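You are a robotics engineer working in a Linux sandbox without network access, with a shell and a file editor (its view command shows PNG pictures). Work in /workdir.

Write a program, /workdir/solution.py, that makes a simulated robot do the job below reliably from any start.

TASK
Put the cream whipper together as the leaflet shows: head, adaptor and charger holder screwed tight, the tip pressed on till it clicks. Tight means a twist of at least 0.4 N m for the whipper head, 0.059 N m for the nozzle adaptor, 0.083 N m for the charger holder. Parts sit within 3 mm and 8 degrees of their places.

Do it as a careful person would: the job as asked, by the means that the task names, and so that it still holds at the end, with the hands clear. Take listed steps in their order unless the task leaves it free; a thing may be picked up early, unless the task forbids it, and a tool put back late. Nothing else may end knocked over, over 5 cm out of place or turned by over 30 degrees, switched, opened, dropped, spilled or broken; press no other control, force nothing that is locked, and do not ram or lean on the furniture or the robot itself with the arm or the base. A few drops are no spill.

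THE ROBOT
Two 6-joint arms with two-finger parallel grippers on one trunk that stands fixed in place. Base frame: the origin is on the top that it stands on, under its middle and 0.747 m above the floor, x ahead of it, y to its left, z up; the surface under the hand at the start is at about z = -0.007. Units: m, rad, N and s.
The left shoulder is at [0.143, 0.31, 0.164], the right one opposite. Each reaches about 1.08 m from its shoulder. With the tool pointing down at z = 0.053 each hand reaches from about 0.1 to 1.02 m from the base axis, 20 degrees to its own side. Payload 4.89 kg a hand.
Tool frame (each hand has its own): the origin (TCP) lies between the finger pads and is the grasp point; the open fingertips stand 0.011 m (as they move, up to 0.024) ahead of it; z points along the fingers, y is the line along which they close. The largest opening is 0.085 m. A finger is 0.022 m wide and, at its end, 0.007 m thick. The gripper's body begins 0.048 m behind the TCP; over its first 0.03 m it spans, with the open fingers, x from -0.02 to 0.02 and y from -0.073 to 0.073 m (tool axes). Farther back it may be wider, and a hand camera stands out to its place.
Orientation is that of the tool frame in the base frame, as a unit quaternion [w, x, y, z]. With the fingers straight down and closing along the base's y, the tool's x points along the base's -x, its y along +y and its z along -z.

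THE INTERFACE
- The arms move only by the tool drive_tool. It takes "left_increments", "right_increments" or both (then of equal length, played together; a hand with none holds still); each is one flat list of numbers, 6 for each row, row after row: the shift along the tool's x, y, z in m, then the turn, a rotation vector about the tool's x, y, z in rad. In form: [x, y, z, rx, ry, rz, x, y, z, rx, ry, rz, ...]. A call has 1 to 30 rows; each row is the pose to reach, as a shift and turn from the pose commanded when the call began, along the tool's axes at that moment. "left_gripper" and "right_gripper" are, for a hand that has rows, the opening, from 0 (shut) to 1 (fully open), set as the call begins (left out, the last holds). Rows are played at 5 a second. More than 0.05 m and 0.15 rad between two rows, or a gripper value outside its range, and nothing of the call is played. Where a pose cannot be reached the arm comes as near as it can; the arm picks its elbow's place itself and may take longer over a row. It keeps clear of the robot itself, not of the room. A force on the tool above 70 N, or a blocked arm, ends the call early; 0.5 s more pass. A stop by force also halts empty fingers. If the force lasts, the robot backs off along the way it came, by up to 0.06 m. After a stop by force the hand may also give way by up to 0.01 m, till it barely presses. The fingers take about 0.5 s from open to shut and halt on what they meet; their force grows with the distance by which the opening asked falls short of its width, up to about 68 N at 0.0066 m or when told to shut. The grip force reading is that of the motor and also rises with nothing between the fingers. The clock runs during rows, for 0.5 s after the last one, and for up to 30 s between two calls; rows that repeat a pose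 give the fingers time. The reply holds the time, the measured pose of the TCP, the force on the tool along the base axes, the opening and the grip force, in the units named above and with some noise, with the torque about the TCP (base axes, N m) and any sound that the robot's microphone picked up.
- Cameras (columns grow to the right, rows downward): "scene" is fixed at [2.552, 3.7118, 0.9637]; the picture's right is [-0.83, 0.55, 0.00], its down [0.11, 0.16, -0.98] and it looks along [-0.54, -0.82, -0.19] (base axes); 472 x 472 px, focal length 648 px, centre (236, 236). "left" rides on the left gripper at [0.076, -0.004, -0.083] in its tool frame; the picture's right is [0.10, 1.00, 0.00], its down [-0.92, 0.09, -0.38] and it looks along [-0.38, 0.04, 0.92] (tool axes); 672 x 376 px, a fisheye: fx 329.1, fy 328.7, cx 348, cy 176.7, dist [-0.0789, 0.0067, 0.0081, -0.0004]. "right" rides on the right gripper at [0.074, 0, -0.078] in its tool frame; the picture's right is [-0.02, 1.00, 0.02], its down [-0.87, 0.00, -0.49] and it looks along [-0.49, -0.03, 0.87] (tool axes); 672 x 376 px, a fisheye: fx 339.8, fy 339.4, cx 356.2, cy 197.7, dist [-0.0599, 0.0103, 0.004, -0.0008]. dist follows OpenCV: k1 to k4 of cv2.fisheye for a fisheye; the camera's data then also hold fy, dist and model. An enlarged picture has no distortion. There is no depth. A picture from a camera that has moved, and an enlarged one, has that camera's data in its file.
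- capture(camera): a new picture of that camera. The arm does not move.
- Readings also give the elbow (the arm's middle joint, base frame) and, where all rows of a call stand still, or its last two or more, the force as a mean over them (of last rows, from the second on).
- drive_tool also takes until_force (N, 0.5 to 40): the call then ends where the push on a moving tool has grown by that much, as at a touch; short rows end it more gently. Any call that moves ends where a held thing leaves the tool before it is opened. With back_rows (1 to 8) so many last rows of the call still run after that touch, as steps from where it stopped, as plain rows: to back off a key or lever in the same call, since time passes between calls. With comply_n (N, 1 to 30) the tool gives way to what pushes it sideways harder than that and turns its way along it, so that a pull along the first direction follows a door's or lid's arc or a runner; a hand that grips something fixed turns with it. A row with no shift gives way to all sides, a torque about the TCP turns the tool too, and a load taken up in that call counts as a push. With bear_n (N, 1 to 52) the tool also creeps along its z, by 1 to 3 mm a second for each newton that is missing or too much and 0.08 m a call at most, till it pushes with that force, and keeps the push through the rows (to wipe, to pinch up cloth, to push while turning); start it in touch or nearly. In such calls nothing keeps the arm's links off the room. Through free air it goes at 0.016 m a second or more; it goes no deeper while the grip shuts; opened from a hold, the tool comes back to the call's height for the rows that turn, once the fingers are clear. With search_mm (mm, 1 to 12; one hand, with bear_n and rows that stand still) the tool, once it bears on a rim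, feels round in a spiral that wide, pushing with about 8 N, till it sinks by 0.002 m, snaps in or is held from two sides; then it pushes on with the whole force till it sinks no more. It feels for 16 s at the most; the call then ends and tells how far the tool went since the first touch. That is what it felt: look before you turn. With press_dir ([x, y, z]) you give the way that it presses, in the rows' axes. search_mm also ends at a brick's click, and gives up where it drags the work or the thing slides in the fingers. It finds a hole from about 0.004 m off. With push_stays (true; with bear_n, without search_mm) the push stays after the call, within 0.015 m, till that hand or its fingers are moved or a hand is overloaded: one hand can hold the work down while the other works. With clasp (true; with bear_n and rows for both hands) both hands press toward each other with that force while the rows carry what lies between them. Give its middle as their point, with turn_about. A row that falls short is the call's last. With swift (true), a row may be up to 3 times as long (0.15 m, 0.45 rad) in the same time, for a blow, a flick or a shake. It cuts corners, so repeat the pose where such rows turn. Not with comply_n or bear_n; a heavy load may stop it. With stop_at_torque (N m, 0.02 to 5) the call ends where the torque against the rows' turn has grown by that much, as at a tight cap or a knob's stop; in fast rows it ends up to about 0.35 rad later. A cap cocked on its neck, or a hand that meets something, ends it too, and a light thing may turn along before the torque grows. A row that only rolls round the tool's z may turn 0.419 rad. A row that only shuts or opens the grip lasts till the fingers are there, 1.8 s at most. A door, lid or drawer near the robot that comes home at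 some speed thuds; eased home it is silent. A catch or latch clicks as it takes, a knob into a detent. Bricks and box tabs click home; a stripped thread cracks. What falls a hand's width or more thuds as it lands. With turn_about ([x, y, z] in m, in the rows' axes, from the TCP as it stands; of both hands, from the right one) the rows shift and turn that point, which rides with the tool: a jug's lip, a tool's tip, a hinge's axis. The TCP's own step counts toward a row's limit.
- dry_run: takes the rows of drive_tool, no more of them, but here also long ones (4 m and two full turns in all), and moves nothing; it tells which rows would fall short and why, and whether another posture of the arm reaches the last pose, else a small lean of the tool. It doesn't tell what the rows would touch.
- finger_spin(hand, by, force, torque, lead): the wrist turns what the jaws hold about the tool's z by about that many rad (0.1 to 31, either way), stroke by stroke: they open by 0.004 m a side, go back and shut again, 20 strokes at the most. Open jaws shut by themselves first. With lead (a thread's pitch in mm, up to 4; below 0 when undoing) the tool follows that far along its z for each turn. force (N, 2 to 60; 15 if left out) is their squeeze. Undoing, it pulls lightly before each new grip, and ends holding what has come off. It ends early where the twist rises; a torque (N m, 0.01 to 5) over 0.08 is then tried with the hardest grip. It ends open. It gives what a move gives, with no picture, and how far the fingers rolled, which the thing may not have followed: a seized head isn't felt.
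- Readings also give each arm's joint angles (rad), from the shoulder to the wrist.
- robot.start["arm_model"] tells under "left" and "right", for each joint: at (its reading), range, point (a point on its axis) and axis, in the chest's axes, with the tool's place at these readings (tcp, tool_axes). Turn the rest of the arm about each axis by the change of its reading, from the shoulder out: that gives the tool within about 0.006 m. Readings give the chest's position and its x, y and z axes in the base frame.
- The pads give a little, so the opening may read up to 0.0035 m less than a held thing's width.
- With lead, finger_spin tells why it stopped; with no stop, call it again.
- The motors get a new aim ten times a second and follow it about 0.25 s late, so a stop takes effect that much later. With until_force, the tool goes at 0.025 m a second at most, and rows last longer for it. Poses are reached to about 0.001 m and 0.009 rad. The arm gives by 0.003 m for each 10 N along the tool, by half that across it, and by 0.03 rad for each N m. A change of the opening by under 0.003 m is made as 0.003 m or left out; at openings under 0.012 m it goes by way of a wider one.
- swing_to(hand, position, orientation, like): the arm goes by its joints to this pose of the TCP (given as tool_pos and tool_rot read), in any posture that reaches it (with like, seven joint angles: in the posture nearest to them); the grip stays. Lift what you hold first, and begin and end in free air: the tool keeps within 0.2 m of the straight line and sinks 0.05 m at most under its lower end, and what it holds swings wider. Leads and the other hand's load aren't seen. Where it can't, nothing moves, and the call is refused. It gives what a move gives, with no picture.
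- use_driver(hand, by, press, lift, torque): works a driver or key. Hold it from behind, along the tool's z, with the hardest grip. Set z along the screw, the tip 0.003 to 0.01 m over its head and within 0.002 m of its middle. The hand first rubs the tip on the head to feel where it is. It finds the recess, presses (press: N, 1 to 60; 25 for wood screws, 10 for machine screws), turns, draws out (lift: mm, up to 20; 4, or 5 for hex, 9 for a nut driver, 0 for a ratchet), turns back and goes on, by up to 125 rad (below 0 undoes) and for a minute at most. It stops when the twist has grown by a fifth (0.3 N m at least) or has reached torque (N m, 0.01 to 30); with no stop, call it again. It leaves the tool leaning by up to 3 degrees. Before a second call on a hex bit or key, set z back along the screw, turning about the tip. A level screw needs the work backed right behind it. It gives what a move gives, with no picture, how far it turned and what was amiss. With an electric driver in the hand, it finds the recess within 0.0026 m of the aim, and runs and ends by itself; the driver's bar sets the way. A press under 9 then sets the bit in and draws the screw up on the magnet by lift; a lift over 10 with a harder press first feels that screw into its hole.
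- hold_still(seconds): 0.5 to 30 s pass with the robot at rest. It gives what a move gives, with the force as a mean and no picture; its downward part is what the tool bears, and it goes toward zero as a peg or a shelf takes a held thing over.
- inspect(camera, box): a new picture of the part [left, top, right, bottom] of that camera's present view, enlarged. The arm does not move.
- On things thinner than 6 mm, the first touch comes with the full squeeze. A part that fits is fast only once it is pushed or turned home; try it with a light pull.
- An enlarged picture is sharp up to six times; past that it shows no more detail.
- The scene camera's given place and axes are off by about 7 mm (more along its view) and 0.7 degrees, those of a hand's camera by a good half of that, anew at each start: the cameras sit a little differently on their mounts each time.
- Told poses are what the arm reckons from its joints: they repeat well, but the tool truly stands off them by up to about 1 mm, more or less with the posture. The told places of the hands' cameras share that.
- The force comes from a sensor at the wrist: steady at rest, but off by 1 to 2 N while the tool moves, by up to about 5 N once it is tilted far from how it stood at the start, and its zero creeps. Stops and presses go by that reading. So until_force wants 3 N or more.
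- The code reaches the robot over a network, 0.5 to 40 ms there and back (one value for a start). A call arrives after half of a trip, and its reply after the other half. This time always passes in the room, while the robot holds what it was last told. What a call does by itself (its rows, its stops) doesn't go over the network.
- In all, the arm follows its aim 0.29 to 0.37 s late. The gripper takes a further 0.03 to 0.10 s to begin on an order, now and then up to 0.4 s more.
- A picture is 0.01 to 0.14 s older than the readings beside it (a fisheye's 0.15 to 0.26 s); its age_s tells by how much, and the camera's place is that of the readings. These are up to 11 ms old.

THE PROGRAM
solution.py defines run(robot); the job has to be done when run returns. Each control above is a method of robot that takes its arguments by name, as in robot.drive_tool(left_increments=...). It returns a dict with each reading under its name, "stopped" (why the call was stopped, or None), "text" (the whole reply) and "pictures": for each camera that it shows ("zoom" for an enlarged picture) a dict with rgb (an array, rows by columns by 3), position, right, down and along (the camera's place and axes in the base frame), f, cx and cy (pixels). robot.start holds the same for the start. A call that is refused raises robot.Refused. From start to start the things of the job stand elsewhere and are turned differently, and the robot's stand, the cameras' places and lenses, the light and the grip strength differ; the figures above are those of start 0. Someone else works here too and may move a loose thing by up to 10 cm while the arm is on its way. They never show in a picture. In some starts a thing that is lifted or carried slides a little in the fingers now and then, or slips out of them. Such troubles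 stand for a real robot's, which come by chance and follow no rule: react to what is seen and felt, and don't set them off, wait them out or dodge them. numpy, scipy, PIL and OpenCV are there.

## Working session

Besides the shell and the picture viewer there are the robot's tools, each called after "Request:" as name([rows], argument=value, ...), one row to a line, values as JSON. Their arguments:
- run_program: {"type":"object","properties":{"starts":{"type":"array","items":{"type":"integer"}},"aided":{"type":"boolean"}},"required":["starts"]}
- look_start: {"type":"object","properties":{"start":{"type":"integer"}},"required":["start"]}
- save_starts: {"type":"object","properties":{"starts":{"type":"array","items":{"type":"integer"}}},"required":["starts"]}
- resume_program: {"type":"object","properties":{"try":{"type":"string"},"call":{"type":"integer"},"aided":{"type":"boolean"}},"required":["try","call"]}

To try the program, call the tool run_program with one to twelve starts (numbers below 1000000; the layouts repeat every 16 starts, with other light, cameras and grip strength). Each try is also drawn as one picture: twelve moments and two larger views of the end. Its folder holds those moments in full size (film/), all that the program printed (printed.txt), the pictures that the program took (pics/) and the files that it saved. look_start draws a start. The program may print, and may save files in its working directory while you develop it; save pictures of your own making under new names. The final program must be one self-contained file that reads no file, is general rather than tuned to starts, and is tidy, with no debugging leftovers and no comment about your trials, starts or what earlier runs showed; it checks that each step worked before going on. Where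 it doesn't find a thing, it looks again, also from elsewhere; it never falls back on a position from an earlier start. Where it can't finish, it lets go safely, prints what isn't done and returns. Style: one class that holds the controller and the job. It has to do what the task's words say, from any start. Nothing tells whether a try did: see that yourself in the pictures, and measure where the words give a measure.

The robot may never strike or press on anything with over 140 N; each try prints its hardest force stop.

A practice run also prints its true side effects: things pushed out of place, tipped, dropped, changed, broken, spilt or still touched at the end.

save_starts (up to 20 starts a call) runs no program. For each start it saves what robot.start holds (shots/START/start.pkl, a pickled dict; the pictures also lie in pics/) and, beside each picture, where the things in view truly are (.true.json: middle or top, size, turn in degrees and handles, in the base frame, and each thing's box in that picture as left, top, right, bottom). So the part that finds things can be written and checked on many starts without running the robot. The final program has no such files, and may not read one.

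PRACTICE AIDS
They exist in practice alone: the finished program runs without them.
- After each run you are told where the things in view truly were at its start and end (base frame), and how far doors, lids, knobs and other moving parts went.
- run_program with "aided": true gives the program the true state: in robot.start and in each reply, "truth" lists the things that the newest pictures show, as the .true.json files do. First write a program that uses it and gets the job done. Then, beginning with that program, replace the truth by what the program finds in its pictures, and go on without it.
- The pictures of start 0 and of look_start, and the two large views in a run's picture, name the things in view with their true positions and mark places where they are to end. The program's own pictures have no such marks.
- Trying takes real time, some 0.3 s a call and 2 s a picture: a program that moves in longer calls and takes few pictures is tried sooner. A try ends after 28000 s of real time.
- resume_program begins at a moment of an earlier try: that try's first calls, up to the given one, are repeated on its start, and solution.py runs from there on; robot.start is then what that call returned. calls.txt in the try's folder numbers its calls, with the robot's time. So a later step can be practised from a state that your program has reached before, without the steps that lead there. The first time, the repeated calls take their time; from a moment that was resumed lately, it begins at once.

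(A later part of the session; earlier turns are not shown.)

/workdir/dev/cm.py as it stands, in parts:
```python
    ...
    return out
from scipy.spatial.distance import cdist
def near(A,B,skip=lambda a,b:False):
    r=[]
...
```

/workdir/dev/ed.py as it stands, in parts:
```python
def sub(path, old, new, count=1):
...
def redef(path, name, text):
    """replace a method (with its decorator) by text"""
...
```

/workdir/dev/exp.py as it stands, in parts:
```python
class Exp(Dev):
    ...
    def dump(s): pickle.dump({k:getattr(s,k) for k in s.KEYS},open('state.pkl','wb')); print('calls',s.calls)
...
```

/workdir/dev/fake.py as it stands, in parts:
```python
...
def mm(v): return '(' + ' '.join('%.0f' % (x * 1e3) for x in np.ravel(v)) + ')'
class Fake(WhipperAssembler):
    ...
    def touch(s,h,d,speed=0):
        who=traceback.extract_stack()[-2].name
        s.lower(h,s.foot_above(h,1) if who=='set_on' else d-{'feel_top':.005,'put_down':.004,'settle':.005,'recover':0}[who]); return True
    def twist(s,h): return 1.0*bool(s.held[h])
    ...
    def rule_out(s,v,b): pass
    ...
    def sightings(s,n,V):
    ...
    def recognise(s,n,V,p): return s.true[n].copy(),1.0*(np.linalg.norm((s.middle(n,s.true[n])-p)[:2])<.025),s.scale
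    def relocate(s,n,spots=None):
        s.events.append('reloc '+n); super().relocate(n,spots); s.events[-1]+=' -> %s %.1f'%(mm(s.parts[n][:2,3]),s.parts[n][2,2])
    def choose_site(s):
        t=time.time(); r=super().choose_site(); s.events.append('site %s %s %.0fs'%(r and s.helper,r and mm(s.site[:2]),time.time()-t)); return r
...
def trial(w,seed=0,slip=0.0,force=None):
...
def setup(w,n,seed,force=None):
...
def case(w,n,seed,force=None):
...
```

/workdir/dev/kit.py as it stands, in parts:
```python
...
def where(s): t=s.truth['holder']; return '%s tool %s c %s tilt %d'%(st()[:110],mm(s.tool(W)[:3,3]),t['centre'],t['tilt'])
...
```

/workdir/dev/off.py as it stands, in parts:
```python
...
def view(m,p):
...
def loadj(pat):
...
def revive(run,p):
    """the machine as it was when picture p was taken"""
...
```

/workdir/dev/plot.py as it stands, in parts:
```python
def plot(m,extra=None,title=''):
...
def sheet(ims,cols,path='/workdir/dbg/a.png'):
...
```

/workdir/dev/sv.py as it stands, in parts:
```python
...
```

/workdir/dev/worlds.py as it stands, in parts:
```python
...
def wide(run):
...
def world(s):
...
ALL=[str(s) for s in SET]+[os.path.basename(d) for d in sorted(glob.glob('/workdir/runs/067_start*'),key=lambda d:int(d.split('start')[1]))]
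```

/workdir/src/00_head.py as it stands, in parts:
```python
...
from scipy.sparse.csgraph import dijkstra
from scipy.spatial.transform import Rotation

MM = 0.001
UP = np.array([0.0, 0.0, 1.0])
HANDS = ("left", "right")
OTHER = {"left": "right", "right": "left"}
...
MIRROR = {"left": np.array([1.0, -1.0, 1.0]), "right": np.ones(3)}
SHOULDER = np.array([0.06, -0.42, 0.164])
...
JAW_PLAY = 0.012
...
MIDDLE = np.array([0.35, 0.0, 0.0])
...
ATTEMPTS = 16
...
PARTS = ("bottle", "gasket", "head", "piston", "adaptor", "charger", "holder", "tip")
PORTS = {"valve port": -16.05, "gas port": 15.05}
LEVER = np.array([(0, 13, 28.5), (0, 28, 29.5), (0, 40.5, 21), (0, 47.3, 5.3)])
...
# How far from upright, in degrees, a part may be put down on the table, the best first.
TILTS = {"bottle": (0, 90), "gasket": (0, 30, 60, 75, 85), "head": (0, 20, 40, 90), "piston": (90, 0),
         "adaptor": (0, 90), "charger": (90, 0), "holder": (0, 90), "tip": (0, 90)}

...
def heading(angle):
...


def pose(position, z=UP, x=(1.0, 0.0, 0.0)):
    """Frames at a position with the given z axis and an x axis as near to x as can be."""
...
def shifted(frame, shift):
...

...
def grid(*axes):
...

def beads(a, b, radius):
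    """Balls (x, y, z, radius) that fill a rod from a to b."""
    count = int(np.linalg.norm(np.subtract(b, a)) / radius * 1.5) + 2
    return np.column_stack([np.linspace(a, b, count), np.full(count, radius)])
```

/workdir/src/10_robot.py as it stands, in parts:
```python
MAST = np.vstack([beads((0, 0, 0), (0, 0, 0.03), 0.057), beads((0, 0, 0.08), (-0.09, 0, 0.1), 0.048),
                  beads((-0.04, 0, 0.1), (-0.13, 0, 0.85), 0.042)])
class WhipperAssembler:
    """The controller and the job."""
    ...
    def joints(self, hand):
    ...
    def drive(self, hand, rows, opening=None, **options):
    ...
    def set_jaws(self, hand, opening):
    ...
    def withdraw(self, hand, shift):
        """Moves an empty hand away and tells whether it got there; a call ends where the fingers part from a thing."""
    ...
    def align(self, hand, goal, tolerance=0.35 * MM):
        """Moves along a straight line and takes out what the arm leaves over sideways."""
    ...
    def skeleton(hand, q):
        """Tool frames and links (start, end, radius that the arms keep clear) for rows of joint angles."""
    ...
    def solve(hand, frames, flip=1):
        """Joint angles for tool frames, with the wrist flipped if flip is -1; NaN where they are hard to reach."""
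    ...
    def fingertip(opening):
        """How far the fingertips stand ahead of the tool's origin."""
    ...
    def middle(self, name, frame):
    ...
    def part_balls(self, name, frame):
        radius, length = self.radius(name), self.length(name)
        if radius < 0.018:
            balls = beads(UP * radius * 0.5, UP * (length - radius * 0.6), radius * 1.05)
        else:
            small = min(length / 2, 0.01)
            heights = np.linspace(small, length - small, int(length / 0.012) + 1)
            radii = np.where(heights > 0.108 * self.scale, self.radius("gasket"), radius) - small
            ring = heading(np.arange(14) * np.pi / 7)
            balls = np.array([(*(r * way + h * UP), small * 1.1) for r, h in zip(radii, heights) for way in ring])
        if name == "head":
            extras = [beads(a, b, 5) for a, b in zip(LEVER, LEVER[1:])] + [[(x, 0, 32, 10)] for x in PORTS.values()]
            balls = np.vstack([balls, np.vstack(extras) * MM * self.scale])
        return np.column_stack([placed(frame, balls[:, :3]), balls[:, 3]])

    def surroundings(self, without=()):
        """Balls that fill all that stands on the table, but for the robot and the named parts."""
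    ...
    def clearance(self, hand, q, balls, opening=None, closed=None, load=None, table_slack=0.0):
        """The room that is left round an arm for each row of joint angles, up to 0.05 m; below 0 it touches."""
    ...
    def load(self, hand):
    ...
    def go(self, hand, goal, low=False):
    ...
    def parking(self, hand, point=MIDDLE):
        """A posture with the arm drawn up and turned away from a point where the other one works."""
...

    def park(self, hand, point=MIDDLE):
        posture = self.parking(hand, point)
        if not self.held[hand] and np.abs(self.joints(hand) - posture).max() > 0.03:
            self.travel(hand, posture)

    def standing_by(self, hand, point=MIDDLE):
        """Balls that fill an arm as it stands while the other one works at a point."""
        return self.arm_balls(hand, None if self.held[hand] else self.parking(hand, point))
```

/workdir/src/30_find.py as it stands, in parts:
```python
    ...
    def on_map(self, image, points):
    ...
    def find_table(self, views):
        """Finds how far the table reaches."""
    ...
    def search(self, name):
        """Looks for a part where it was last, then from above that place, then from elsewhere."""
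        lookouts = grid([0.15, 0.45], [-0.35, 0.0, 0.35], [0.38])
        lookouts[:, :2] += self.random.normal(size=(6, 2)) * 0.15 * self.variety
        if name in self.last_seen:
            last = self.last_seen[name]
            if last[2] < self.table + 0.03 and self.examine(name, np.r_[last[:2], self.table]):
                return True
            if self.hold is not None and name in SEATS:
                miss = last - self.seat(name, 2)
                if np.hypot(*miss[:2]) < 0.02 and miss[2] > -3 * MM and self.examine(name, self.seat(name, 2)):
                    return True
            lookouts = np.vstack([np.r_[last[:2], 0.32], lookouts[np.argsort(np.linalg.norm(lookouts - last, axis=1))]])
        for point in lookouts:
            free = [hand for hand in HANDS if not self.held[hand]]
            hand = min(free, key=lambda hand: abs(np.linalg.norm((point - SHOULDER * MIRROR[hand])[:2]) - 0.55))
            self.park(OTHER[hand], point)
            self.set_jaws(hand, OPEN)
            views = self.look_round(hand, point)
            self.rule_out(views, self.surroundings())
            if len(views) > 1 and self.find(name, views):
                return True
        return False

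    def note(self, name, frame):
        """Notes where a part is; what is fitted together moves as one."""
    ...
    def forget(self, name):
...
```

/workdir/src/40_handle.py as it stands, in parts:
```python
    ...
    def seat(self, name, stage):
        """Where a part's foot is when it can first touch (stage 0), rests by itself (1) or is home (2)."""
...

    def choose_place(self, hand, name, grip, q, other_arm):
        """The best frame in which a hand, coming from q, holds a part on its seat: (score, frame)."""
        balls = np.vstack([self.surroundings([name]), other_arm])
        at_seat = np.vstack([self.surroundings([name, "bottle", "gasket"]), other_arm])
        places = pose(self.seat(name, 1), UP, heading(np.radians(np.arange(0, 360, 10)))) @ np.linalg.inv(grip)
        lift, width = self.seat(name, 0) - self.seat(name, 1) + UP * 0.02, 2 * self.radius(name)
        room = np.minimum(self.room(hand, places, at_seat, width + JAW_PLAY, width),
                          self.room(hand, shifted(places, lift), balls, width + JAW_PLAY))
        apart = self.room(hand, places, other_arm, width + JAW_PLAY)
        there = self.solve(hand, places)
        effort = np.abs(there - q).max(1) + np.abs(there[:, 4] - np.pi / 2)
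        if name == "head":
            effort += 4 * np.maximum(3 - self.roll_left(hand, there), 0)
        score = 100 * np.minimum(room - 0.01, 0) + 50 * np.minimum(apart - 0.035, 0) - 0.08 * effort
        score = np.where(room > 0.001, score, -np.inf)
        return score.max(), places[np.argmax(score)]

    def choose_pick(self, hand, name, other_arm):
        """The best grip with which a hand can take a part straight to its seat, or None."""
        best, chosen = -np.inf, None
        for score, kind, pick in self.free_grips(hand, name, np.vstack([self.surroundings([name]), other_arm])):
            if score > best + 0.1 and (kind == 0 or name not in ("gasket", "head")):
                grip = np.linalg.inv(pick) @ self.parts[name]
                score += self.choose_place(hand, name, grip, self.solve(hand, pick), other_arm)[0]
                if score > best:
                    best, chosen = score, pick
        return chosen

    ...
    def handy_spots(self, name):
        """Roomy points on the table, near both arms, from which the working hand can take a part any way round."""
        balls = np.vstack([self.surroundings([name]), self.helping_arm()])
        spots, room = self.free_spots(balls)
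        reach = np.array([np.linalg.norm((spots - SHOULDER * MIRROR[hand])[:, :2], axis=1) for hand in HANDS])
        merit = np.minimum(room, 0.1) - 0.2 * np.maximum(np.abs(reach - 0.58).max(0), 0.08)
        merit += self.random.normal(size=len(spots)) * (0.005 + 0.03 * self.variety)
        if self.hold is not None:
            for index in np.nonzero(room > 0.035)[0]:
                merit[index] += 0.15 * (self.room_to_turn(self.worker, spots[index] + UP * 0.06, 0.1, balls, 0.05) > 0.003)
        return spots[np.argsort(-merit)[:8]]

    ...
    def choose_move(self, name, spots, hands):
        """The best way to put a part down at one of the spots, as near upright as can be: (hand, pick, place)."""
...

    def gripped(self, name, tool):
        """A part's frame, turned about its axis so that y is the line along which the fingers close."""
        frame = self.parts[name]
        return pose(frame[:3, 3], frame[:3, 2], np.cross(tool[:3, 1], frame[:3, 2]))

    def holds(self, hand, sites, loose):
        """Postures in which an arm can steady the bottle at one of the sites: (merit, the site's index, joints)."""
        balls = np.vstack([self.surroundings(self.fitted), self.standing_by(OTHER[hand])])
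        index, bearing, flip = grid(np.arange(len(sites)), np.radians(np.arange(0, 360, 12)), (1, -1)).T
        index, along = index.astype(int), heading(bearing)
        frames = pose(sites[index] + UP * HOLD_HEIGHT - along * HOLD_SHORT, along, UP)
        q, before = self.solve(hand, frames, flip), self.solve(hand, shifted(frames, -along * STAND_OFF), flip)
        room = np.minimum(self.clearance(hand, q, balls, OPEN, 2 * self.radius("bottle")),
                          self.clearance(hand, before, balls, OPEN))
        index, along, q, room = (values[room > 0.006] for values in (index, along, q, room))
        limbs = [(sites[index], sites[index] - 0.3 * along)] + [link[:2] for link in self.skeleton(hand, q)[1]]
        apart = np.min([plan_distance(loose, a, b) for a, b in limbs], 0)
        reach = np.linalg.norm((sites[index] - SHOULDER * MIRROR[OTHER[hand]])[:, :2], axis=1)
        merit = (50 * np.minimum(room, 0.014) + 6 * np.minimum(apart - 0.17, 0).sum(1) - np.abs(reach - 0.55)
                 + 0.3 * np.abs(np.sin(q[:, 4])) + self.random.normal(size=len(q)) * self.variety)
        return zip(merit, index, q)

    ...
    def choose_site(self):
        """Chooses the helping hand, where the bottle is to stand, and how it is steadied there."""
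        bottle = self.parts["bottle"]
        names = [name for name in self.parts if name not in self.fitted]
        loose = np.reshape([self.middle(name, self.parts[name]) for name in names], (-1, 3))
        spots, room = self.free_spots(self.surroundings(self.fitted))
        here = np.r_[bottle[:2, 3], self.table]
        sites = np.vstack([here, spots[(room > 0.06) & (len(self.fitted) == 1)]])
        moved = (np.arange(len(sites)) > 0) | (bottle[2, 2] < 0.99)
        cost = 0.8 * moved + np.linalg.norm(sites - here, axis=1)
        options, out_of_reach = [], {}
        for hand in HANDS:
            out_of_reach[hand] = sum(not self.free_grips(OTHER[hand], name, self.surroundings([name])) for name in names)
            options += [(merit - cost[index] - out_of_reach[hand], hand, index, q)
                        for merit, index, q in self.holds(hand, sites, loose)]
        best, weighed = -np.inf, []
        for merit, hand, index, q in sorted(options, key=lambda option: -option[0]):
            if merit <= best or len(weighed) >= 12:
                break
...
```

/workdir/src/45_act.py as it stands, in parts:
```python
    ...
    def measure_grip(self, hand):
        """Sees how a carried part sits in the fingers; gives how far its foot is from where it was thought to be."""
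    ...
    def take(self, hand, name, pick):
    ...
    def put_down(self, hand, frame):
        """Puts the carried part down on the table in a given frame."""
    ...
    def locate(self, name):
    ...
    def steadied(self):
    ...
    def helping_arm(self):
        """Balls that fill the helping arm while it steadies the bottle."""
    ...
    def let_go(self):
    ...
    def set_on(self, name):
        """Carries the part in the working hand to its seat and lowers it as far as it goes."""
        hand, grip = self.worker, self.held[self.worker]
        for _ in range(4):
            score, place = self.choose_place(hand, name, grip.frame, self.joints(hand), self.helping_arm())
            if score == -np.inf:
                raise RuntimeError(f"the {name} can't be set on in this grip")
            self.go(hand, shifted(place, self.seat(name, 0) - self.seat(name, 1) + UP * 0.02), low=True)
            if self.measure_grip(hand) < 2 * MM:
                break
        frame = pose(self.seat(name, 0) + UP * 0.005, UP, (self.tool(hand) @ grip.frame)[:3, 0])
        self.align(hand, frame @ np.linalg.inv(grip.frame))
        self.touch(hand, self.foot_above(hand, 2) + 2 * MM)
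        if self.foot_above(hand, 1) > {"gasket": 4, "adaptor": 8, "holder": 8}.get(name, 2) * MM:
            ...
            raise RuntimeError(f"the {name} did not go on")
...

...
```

View /workdir/dbg/a.png

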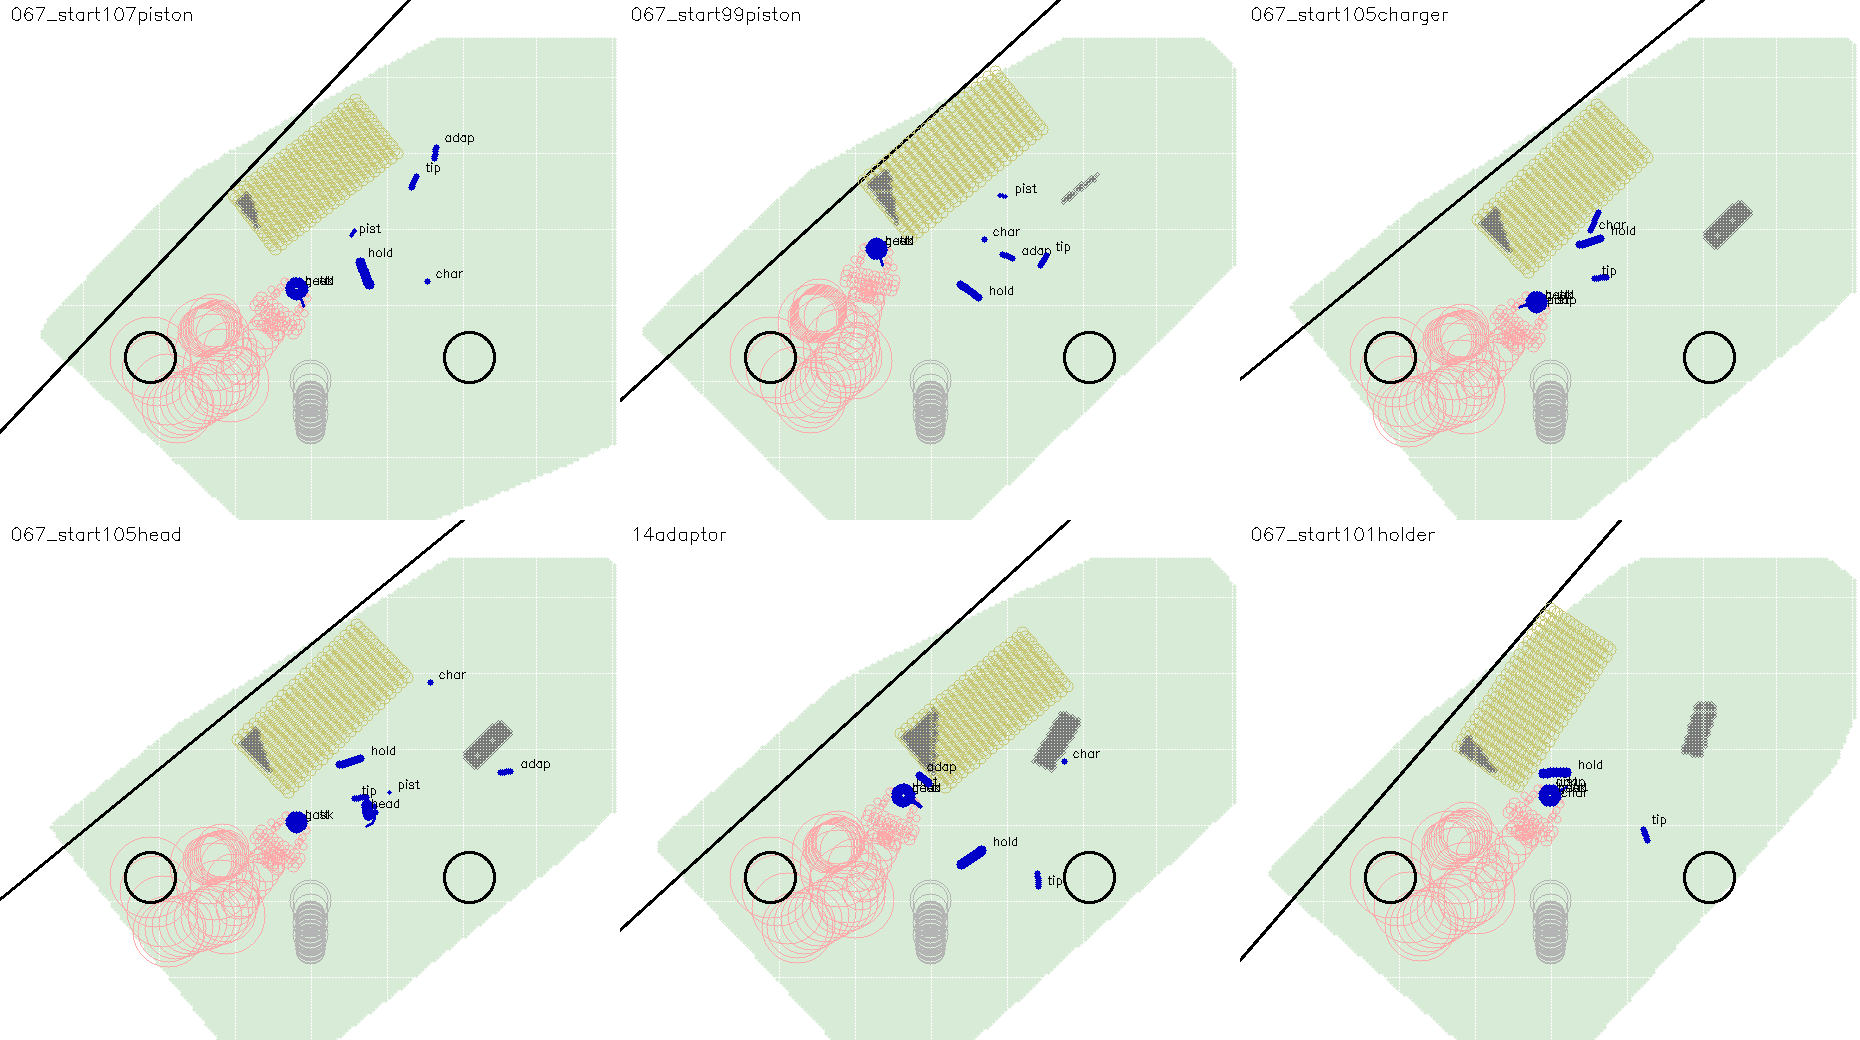

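```bash
cd /workdir/dev && export OMP_NUM_THREADS=1 OPENBLAS_NUM_THREADS=1; cat > /tmp/e.py <<'E'
exec(open('ed.py').read())
sub(R,'''            extras = [beads(a, b, 5) for a, b in zip(LEVER, LEVER[1:])] + [[(x, 0, 32, 10)] for x in PORTS.values()]
''','''            extras = [beads(a, b, 5) for a, b in zip(LEVER, LEVER[1:])]
            extras += [(PORTS["valve port"], 0, 33, 7), (PORTS["gas port"], 0, 30, 9.5)]
''')
sub(H,'''TILTS = {"bottle": (0, 90), "gasket": (0, 30, 60, 75, 85), "head": (0, 20, 40, 90), "piston": (90, 0),
         "adaptor": (0, 90), "charger": (90, 0), "holder": (0, 90), "tip": (0, 90)}''','''TILTS = dict.fromkeys(PARTS, (0, 90)) | {"gasket": (0, 30, 60, 75, 85), "head": (0, 20, 40, 90)}''')
sub(A,'def choose_place(self, hand, name, grip, q, other_arm):','def choose_place(self, hand, name, grip, q, other_arm, least_room):')
sub(A,'''self.room(hand, places, at_seat, width + JAW_PLAY, width),
                          self.room(hand, shifted(places, lift)''','''self.room(hand, lowest, at_seat, width + JAW_PLAY, width),
                          self.room(hand, shifted(places, lift)''')
sub(A,'''        lift, width = self.seat(name, 0)''','''        lowest = shifted(places, UP * 4 * MM * (name == "piston"))
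        lift, width = self.seat(name, 0)''')
sub(A,'score = np.where(room > 0.001, score, -np.inf)','score = np.where(room > least_room, score, -np.inf)')
sub(A,'self.solve(hand, pick), other_arm)[0]','self.solve(hand, pick), other_arm, 1.5 * MM)[0]')
sub(C,'self.joints(hand), self.helping_arm())','self.joints(hand), self.helping_arm(), -MM)')
sub(A,'''    def gripped(''','''    def choose_drag(self, name):
        """The best way to draw a part into the open with the fingertips on its top: (hand, tool frame, shift)."""
        own, others = self.part_balls(name, self.parts[name]), self.surroundings([name])
        others = np.vstack([others, MAST] + [beads(*np.outer([0, 1], UP * 0.1) + SHOULDER * MIRROR[hand] * [1, 1, 0], 0.12)
                                             for hand in HANDS])
        shifts = heading(np.arange(24) * np.pi / 12) * 0.06
        gaps = np.array([[(cdist(own[:, :3] + shift * part, others[:, :3]) - own[:, 3:] - others[:, 3]).min()
                          for part in (0.2, 0.5, 1, 1.5)] for shift in shifts])
        merit = gaps.sum(1) + 10 * np.minimum(gaps, 0).sum(1) + self.random.normal(size=24) * 0.03 * self.variety
        shift = shifts[np.argmax(merit + np.minimum(self.on_map(self.edge_distance, own[0, :3] + 2 * shifts), 0.05) * 4)]
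        body = own[:-len(self.fittings(name)) or None]
        crest = body[body[:, 2] + body[:, 3] > np.max(body[:, 2] + body[:, 3]) - MM]
        crest = crest[np.argsort(crest[:, :3] @ shift)[len(crest) * 2 // 3]]
        lean, bearing, roll = grid([0, 0.35, 0.7], np.arange(12) * np.pi / 6, np.arange(12) * np.pi / 6)[132:].T
        tools = pose(crest[:3] + UP * crest[3] - 0.05 * shift, heading(bearing) * np.tan(lean)[:, None] - UP, heading(roll))
        slope = tools[:, 2, :2]
        corners = np.column_stack([-np.sign(slope) * (np.abs(slope) > 0.1) * [0.011, 0.007],
                                   np.full(len(tools), self.fingertip(0.0))])
        tools = shifted(tools, -np.einsum("nij,nj->ni", tools[:, :3, :3], corners))
        best, chosen = -np.inf, None
        for hand in HANDS:
            balls = np.vstack([self.surroundings([name]), self.standing_by(OTHER[hand], crest)])
            room = np.min([self.room(hand, shifted(tools, offset), balls, 0.0)
                           for offset in (0, shift / 2, shift, UP * 0.03, shift + UP * 0.03)], 0)
            score = np.where(room > 0, 100 * np.minimum(room, 0.008) - np.abs(slope).sum(1), -np.inf)
            score += self.random.normal(size=len(tools)) * self.variety
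            if score.max() > best:
                best, chosen = score.max(), (hand, tools[np.argmax(score)], shift)
        return chosen

    def gripped(''')
sub(A,'''        body = own[:-len(self.fittings(name)) or None]
        crest = body[body[:, 2] + body[:, 3] > np.max(body[:, 2] + body[:, 3]) - MM]
''','''        crest = own[own[:, 2] + own[:, 3] > np.max(own[:, 2] + own[:, 3]) - MM]
''')
sub(A,'self.standing_by(OTHER[hand], crest)','self.standing_by(OTHER[hand], self.parts[name][:3, 3])')
sub(H,'from scipy.spatial.transform','from scipy.spatial.distance import cdist\nfrom scipy.spatial.transform')
redef(C,'relocate','''
    def drag(self, name):
        """Draws a part that is hemmed in a little way into the open."""
        choice = self.choose_drag(name)
        if not choice:
            raise RuntimeError(f"no hand gets at the {name}")
        hand, tool, shift = choice
        self.park(OTHER[hand], self.parts[name][:3, 3])
        self.set_jaws(hand, 0)
        self.go(hand, shifted(tool, UP * 0.03))
        self.align(hand, shifted(tool, UP * 0.008), MM)
        if self.touch(hand, 0.014, 0.008):
            rows = np.outer(np.arange(1, 13) / 12, np.r_[shift @ tool[:3, :3], 0, 0, 0])
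            self.drive(hand, rows, bear_n=5, press_dir=(-UP @ tool[:3, :3]).tolist())
            self.note(name, shifted(self.parts[name], 0.8 * shift))
        self.withdraw(hand, UP * 0.03)
        self.forget(name)

    def relocate(self, name, spots=None):
        """Moves a part to one of the spots, or to where it is easier to take, and finds it there."""
        if spots is None:
            spots = self.handy_spots(name)
        move = self.choose_move(name, spots, [hand for hand in HANDS if not self.held[hand]])
        if not move and self.steadied():
            self.let_go()
            move = self.choose_move(name, spots, HANDS)
        if move:
            hand, pick, place = move
            frame = place @ np.linalg.inv(pick) @ self.parts[name]
            self.take(hand, name, pick)
            self.put_down(hand, frame)
        else:
            self.drag(name)
        self.locate(name)
''')
sub('fake.py',"'recover':0}","'recover':0,'drag':.006}")
sub('fake.py',"    def choose_site(s):","""    def drag(s,n):
        h,T,sh=c=s.choose_drag(n) or (None,)*3; s.choose_drag=lambda n: h and c
        try: super().drag(n)
        finally: del s.choose_drag
        s.true[n]=shifted(s.true[n],sh*.7); s.events.insert(-1,'drag %s lean %.0f'%(mm(sh[:2]),np.degrees(np.arccos(-T[2,2]))))
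    def choose_site(s):""")
E
python3 /tmp/e.py; cat > /tmp/a.py <<'E'
exec(open('fake.py').read().split("if __name__")[0]); ATTEMPTS=4
for w,n,seed in (('067_start107','piston',18),('067_start99','piston',19),('067_start105','charger',0),('067_start105','head',2),('14','adaptor',6),('067_start101','holder',5),('3','charger',47)): case(w,n,seed)
def plan(s,h,a,b,balls,low=False):
    r=WhipperAssembler.plan(s,h,a,b,balls,low)
    if r is None: print('NOPLAN',h,a,b,s.clearance(h,[a,b],balls,load=s.load(h)),s.clearance(h,[a,b],balls),s.clearance(h,[a,b],balls[:0]),s.skeleton(h,[a,b])[0][:,:3,3])
    return r
Fake.plan=plan
def travel(s,h,g,low=False):
    r=WhipperAssembler.travel(s,h,g,low)
    if not r: print('NOTRAVEL',h,g if np.ndim(g)==1 else (g[:3,3],g[:3,2],s.solve(h,g)))
    return r
Fake.travel=travel
for w,n,seed in (('3','gasket',30),('067_start107','gasket',32),('12','gasket',36),('3','gasket',11),('067_start98','gasket',25)): case(w,n,seed)
trial('067_start108',20)
E
python3 - < /tmp/a.py | cut -c1-700
```

```text
OK 107 18 1s slip piston (388 -114) up=[1. 0. 0.] gap 57
OK 99 19 1s slip piston (484 -189) up=[1. 0. 0.] gap 41
OK 105 0 4s slip charger (416 -117) up=[1. 0. 0.] gap -3 | drag (16 -58) lean 0 | reloc charger -> (399 -146) 0.0
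OK 105 2 8s slip head (236 -152) up=[ 0.9 -0.5 -0. ] gap 3 | drag (-60 0) lean 0 | reloc head -> (192 -139) -0.0 | reloc head -> (135 -105) 1.0
FAILED 14 6 15s slip adaptor (317 14) up=[1. 0. 0.] gap 8 | !! no hand gets at the adaptor [drag<drag<bring] x4
OK 101 5 6s slip holder (334 -13) up=[1. 0. 0.] gap 9 | drag (16 -58) lean 20 | reloc holder -> (346 -91) 0.0
OK 3 47 1s slip charger (316 49) up=[1. 0. 0.] gap 17
NOPLAN left [ 0.8012  0.5587  1.6888  1.2018  1.6434 -0.042 ] [1.196  0.9227 1.543  2.9964 2.5762 0.0843] [ 0.0277 -0.0817] [ 0.0277 -0.0817] [ 0.05  -0.001] [[ 0.2352  0.0719  0.0712]
 [ 0.3951 -0.2391  0.0534]]
NOTRAVEL left (array([ 0.3951, -0.2391,  0.0534]), array([ 0.885 ,  0.0568, -0.4621]), array([[1.196 , 0.9227, 1.543 , 2.9964, 2.5762, 0.0843]]))
OK 3 30 10s slip gasket (228 81) up=[ 0.  0. -1.] gap 79 | !! the left arm found no free way [go<put_down<bring] | reloc gasket -> (170 -0) 1.0
NOTRAVEL right (array([ 0.1293, -0.1148,  0.051 ]), array([ 0.433,  0.75 , -0.5  ]), array([[nan, nan, nan, nan, nan, nan]]))
OK 107 32 6s slip gasket (106 -213) up=[0. 0. 1.] gap 120 | !! the right arm found no free way [go<put_down<bring] | reloc gasket -> (345 -420) 1.0
NOTRAVEL right (array([ 0.5455, -0.2345,  0.0281]), array([ 0.3273, -0.1187,  0.9374]), array([[nan, nan, nan, nan, nan, nan]]))
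OK 12 36 7s slip gasket (-73 -180) up=[ 0.  0. -1.] gap 115 | reloc gasket -> (450 -175) -1.0 | !! the right arm found no free way [go<put_down<bring] | reloc gasket -> (485 -245) 1.0
NOTRAVEL right (array([ 0.3942, -0.2422,  0.0483]), array([ 0.9521,  0.2931, -0.0871]), array([[nan, nan, nan, nan, nan, nan]]))
OK 3 11 6s slip gasket (135 30) up=[ 0.  0. -1.] gap 59 | !! the right arm found no free way [go<put_down<bring] | reloc gasket -> (380 -70) 1.0
NOPLAN left [ 0.9395  0.6321  1.5751  1.1624  1.664  -0.054 ] [1.0098 0.8923 1.2129 1.318  2.4278 1.617 ] [ 0.048  -0.0513] [ 0.048  -0.0513] [0.05   0.0118] [[ 0.2108  0.0249  0.0663]
 [ 0.4349 -0.0843  0.0483]]
NOTRAVEL left (array([ 0.4349, -0.0843,  0.0483]), array([ 0.3933,  0.7948, -0.4621]), array([[1.0098, 0.8923, 1.2129, 1.318 , 2.4278, 1.617 ]]))
OK 98 25 8s slip gasket (291 38) up=[ 0.  0. -1.] gap 20 | reloc gasket -> (205 35) -1.0 | !! the left arm found no free way [go<put_down<bring] | reloc gasket -> (415 315) 1.0
NOPLAN right [ 0.9    -0.2     0.95    0.75    1.5708  0.    ] [-1.5    -0.2     0.95    0.75    1.5708  0.    ] [0.05 0.05] [0.05 0.05] [0.05 0.05] [[ 0.1308 -0.1152  0.625 ]
 [ 0.2137 -0.6926  0.6251]]
NOTRAVEL right [-1.5    -0.2     0.95    0.75    1.5708  0.    ]
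NOPLAN left [1.1735 0.1044 1.812  1.9165 1.5708 2.7443] [ 1.3534  0.5216  1.7625  2.5442  1.5404 -0.1137] [ 0.05   -0.0178] [ 0.05   -0.0178] [0.05   0.0365] [[ 0.135  -0.105   0.2116]
 [ 0.0658 -0.2619  0.0676]]
NOTRAVEL left (array([ 0.0658, -0.2619,  0.0676]), array([ 0.0258, -0.2575, -0.9659]), array([[ 1.3534,  0.5216,  1.7625,  2.5442,  1.5404, -0.1137]]))
NOPLAN right [ 0.9    -0.2     0.95    0.75    1.5708  0.    ] [-1.5    -0.2     0.95    0.75    1.5708  0.    ] [0.05 0.05] [0.05 0.05] [0.05 0.05] [[ 0.1308 -0.1152  0.625 ]
 [ 0.2137 -0.6926  0.6251]]
NOTRAVEL right [-1.5    -0.2     0.95    0.75    1.5708  0.    ]
NOPLAN left [1.1735 0.1044 1.812  1.9165 1.5708 2.7443] [ 1.3534  0.5216  1.7625  2.5442  1.5404 -0.1137] [ 0.05   -0.0178] [ 0.05   -0.0178] [0.05   0.0365] [[ 0.135  -0.105   0.2116]
 [ 0.0658 -0.2619  0.0676]]
NOTRAVEL left (array([ 0.0658, -0.2619,  0.0676]), array([ 0.0258, -0.2575, -0.9659]), array([[ 1.3534,  0.5216,  1.7625,  2.5442,  1.5404, -0.1137]]))
NOPLAN right [ 0.9    -0.2     0.95    0.75    1.5708  0.    ] [-1.5    -0.2     0.95    0.75    1.5708  0.    ] [0.05 0.05] [0.05 0.05] [0.05 0.05] [[ 0.1308 -0.1152  0.625 ]
 [ 0.2137 -0.6926  0.6251]]
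NOTRAVEL right [-1.5    -0.2     0.95    0.75    1.5708  0.    ]
067_start108 20 OK 413 calls 69s | site left (135 -105) 6s | reloc bottle -> (135 -105) 1.0 | reloc gasket | !! the left arm found no free way [go<take<relocate<relocate<bring<add] | reloc gasket | !! the left arm found no free way [go<take<relocate<relocate<bring<add] | reloc gasket -> (590 -280) 1.0
```

```bash
cd /workdir/dev && export OMP_NUM_THREADS=1 OPENBLAS_NUM_THREADS=1; cat > /tmp/e.py <<'E'
exec(open('ed.py').read())
sub(C,'''            self.put_down(hand, frame)
''','''            self.put_down(hand, pose(frame[:3, 3], frame[:3, 2], (place @ self.held[hand].frame)[:3, 0]))
''')
redef(R,'park','''
    def park(self, hand, point=MIDDLE):
        """Takes an idle arm out of the way, after the other one if that bars its way."""
        posture, other = self.parking(hand, point), OTHER[hand]
        if self.held[hand] or np.abs(self.joints(hand) - posture).max() < 0.03 or self.travel(hand, posture):
            return
        if not self.held[other] and self.travel(other, self.parking(other)):
            self.travel(hand, posture)
''')
sub(A,'grid([0, 0.35, 0.7], np.arange(12) * np.pi / 6, np.arange(12)','grid([0, 0.35, 0.7, 1.0], np.arange(12) * np.pi / 6, np.arange(12)')
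sub(A,'''        cost = 0.8 * moved + np.linalg.norm(sites - here, axis=1)
''','''        cramped = np.maximum(0.15 - cdist(sites, np.vstack([self.leaflet, MAST])[:, :3]).min(1), 0)
        cost = 0.8 * moved + np.linalg.norm(sites - here, axis=1) + 12 * cramped
''')
E
python3 /tmp/e.py; rm /tmp/S*.pkl; cat > /tmp/a.py <<'E'
exec(open('fake.py').read().split("if __name__")[0])
ims=[]
for w in ALL[int(os.environ['P'])::2]:
    m=setup(w,'bottle',0); m.parts=world(w)['parts']; ims.append(plot(m,np.array([[*m.site,.03]]),w)[60:460,20:600]); print(w,m.helper,mm(m.site),'%.0f'%(1e3*cdist([m.site],m.leaflet[:,:3]).min()))
pickle.dump(ims,open('/tmp/i%s.pkl'%os.environ['P'],'wb'))
E
(P=0 python3 - < /tmp/a.py & P=1 python3 - < /tmp/a.py; wait); python3 - <<'E'
exec(open('worlds.py').read())
a,b=(pickle.load(open(f'/tmp/i{i}.pkl','rb')) for i in (0,1)); ims=[x for p in zip(a,b) for x in p]
sheet([ims[1]]+ims[10:21]+[],3)
E
```

```text
0 right (240 70 -7) 148
3 left (345 140 -1) 96
7 left (205 35 -1) 131
9 left (205 35 -3) 86
12 left (135 -105 -8) 206
067_start96 right (240 70 -7) 144
067_start99 left (345 140 -1) 93
067_start101 left (695 -385 -4) 228
067_start103 left (205 35 -1) 131
067_start105 left (205 35 -2) 82
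067_start108 left (135 -105 -8) 202
1 right (380 0 -3) 177
4 left (205 35 -2) 381
8 right (450 -70 -4) 148
11 left (205 35 -1) 151
14 left (275 70 -8) 109
067_start98 right (380 -210 -6) 164
067_start100 left (205 35 -2) 377
067_start102 left (345 70 -5) 160
067_start104 right (450 -70 -4) 151
067_start107 left (205 35 -1) 151
067_start110 left (275 70 -8) 109
```

View /workdir/dbg/a.png

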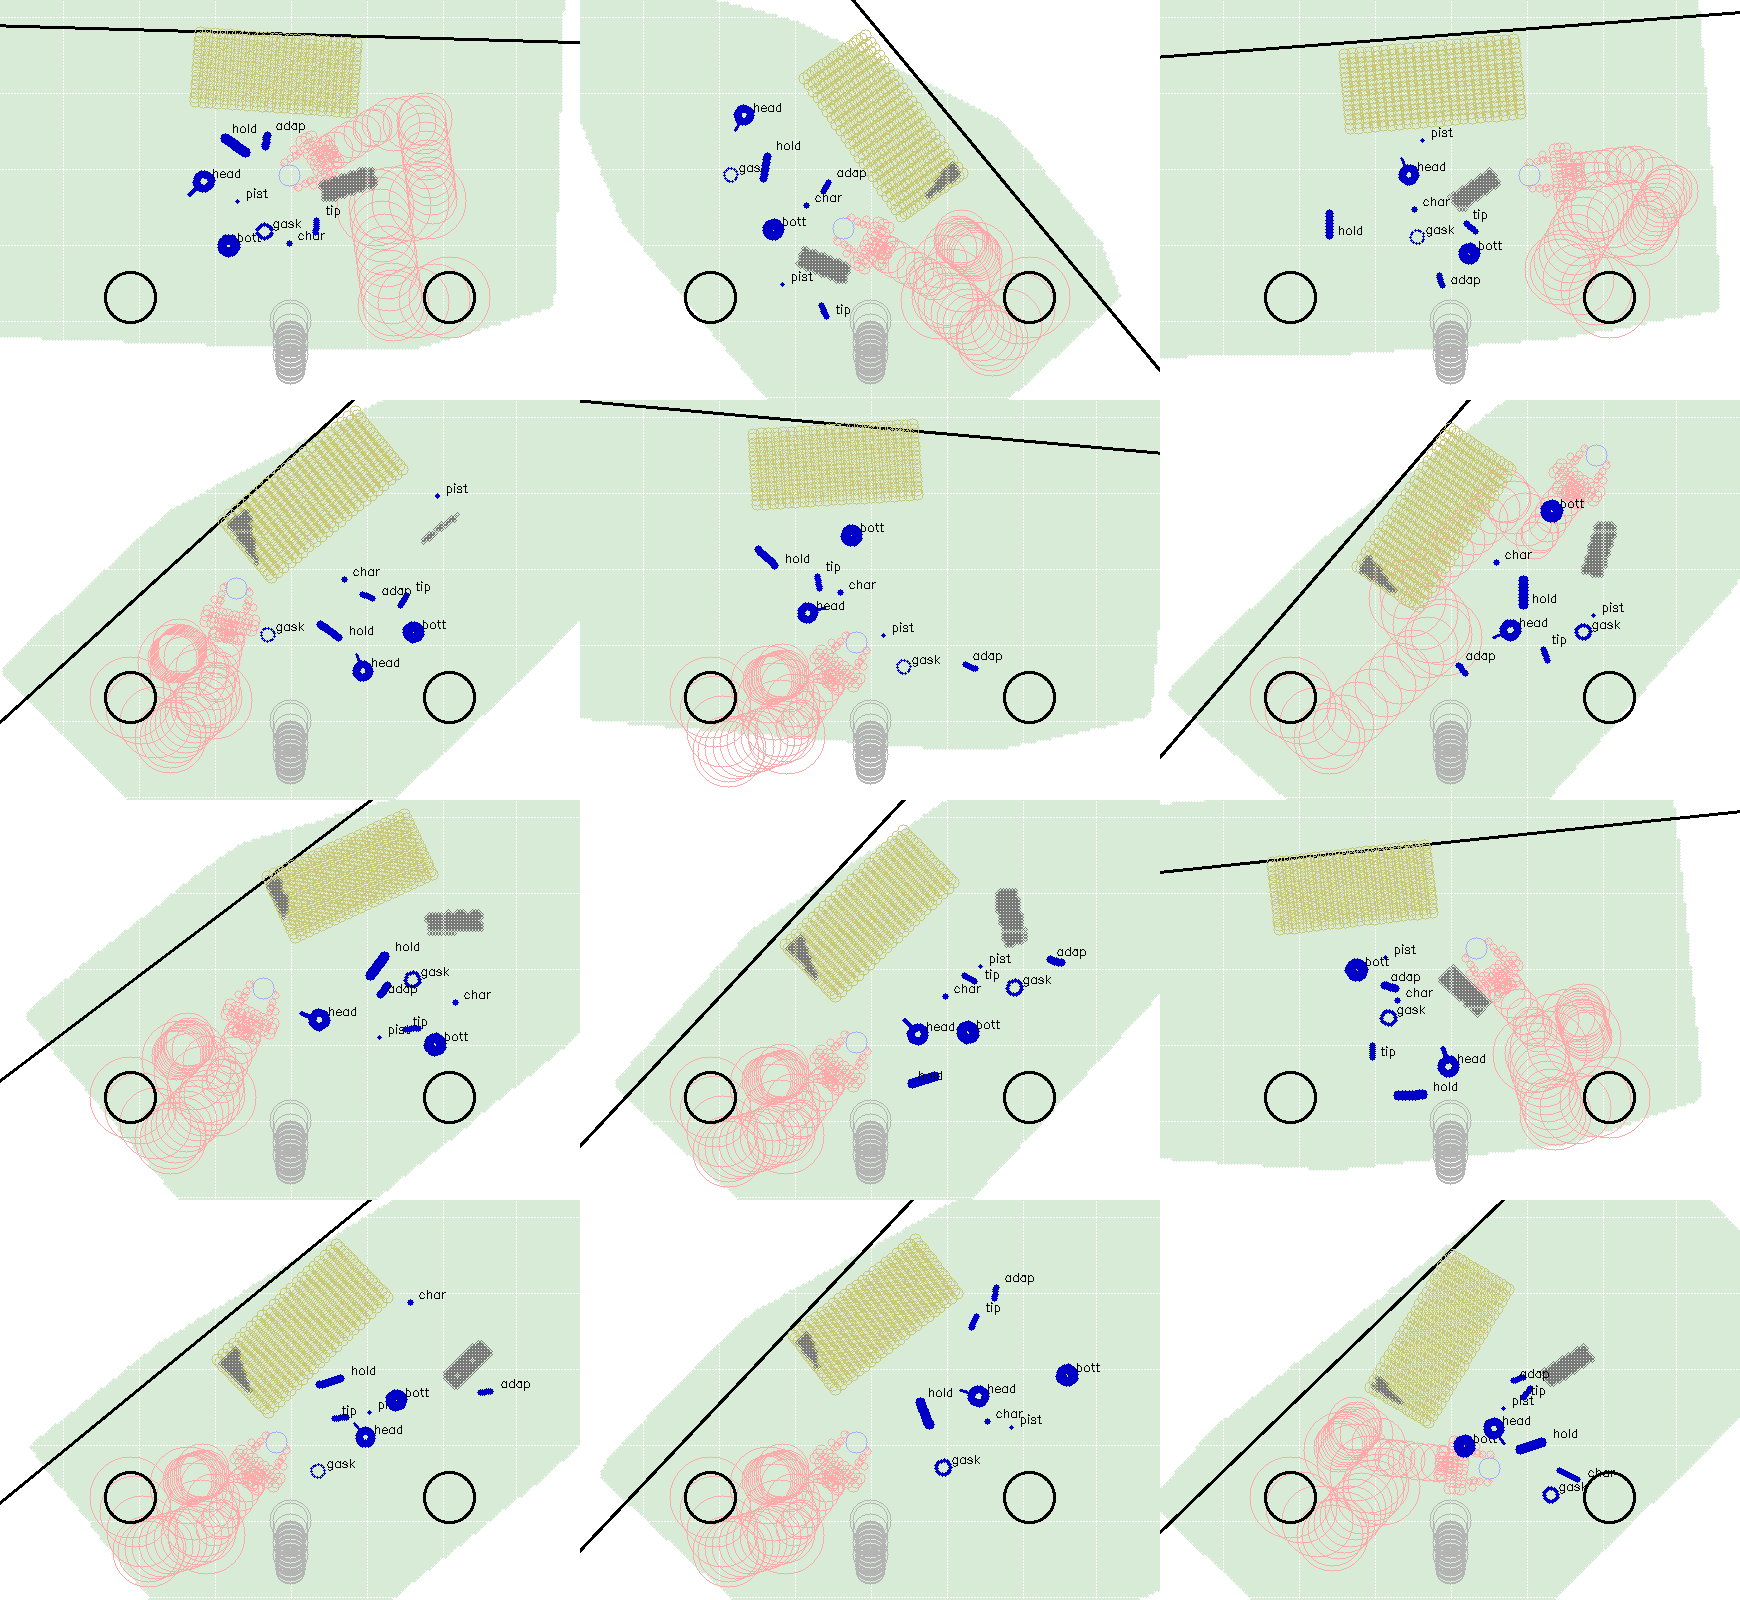

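```bash
cd /workdir/dev && export OMP_NUM_THREADS=1 OPENBLAS_NUM_THREADS=1; cat > /tmp/e.py <<'E'
exec(open('ed.py').read())
sub(A,'+ 12 * cramped','+ 8 * cramped')
sub(A,'''        reach = np.linalg.norm((sites[index] - SHOULDER * MIRROR[OTHER[hand]])[:, :2], axis=1)
        merit = (50 * np.minimum(room, 0.014) + 6 * np.minimum(apart - 0.17, 0).sum(1) - np.abs(reach - 0.55)
''','''        merit = (50 * np.minimum(room, 0.014) + 6 * np.minimum(apart - 0.17, 0).sum(1)
                 - np.abs(reach(OTHER[hand], sites[index]) - 0.55) - 3 * np.maximum(reach(hand, sites[index]) - 0.7, 0)
''')
sub(A,'''        reach = np.array([np.linalg.norm((spots - SHOULDER * MIRROR[hand])[:, :2], axis=1) for hand in HANDS])
        merit = np.minimum(room, 0.1) - 0.2 * np.maximum(np.abs(reach - 0.58).max(0), 0.08)
''','''        stretch = np.max([np.abs(reach(hand, spots) - 0.58) for hand in HANDS], 0)
        merit = np.minimum(room, 0.1) - 0.2 * np.maximum(stretch, 0.08)
''')
sub(F,'abs(np.linalg.norm((point - SHOULDER * MIRROR[hand])[:2]) - 0.55)','abs(reach(hand, point) - 0.55)')
sub(H,'''def beads(''','''def reach(hand, points):
    """Seen from above, how far points are from an arm's shoulder."""
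    return np.linalg.norm((points - SHOULDER * MIRROR[hand])[..., :2], axis=-1)


def beads(''')
E
python3 /tmp/e.py; sed -i 's/def reach(hand/def from_shoulder(hand/' ../src/00_head.py; sed -i 's/\breach(\(hand\|OTHER\)/from_shoulder(\1/g' ../src/[34]*.py; cat > /tmp/a.py <<'E'
exec(open('worlds.py').read())
for f in ('p0567','p0571'):
    p=loadj(f'067_start108/{f}*')[0]; m=revive('067_start108',p); h=p['hand']; g=m.held[h]; g.squash=1; v=view(m,p); m.zoom_on=lambda *a:v
    fp=m.fit_part
    def fit(*a,**k): r=fp(*a,**k); print('  q %.2f tilt %.0f'%(r[1],np.degrees(np.arccos(r[0][2,2]))),end=''); return r
    m.fit_part=fit; m.measure_grip(h); print(' truth',p['truth']['charger']['tilt'], (m.middle('charger',v.tool@g.frame)-p['truth']['charger']['centre'])*1e3)
for run in ALL[10:]:
    m,V=wide(run); P=m.parts; m.parts={}; m.find_table(V); m.rule_out(V,m.leaflet); S=m.sightings('bottle',V)
    print(run,[int(np.linalg.norm((s-P['bottle'][:3,3])[:2])*1e3) for s in S])
E
python3 - < /tmp/a.py
```

```text
  q 0.07 tilt 91  q 0.55 tilt 69  q 0.23 tilt 105  q 0.49 tilt 67 truth 62 [ 0.1375 -1.6959  2.3805]
  q 0.42 tilt 3  q 0.42 tilt 3  q 0.21 tilt 7  q 0.45 tilt 24 truth 24 [ 5.5296 -6.0717  0.228 ]
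067_start96 [6, 305, 289, 577]
067_start98 [2, 256, 118, 218]
067_start99 [7, 364, 170, 58]
067_start100 [233, 419, 513, 384]
067_start101 [16, 550, 334, 429]
067_start102 [11, 314, 404, 274]
067_start103 [4, 135, 303, 668]
067_start104 [2, 358, 369, 319]
067_start105 [8, 374, 139, 130]
067_start107 [8, 248, 605, 689]
067_start108 [2, 133, 59, 298]
067_start110 [14, 386, 421, 716]
```

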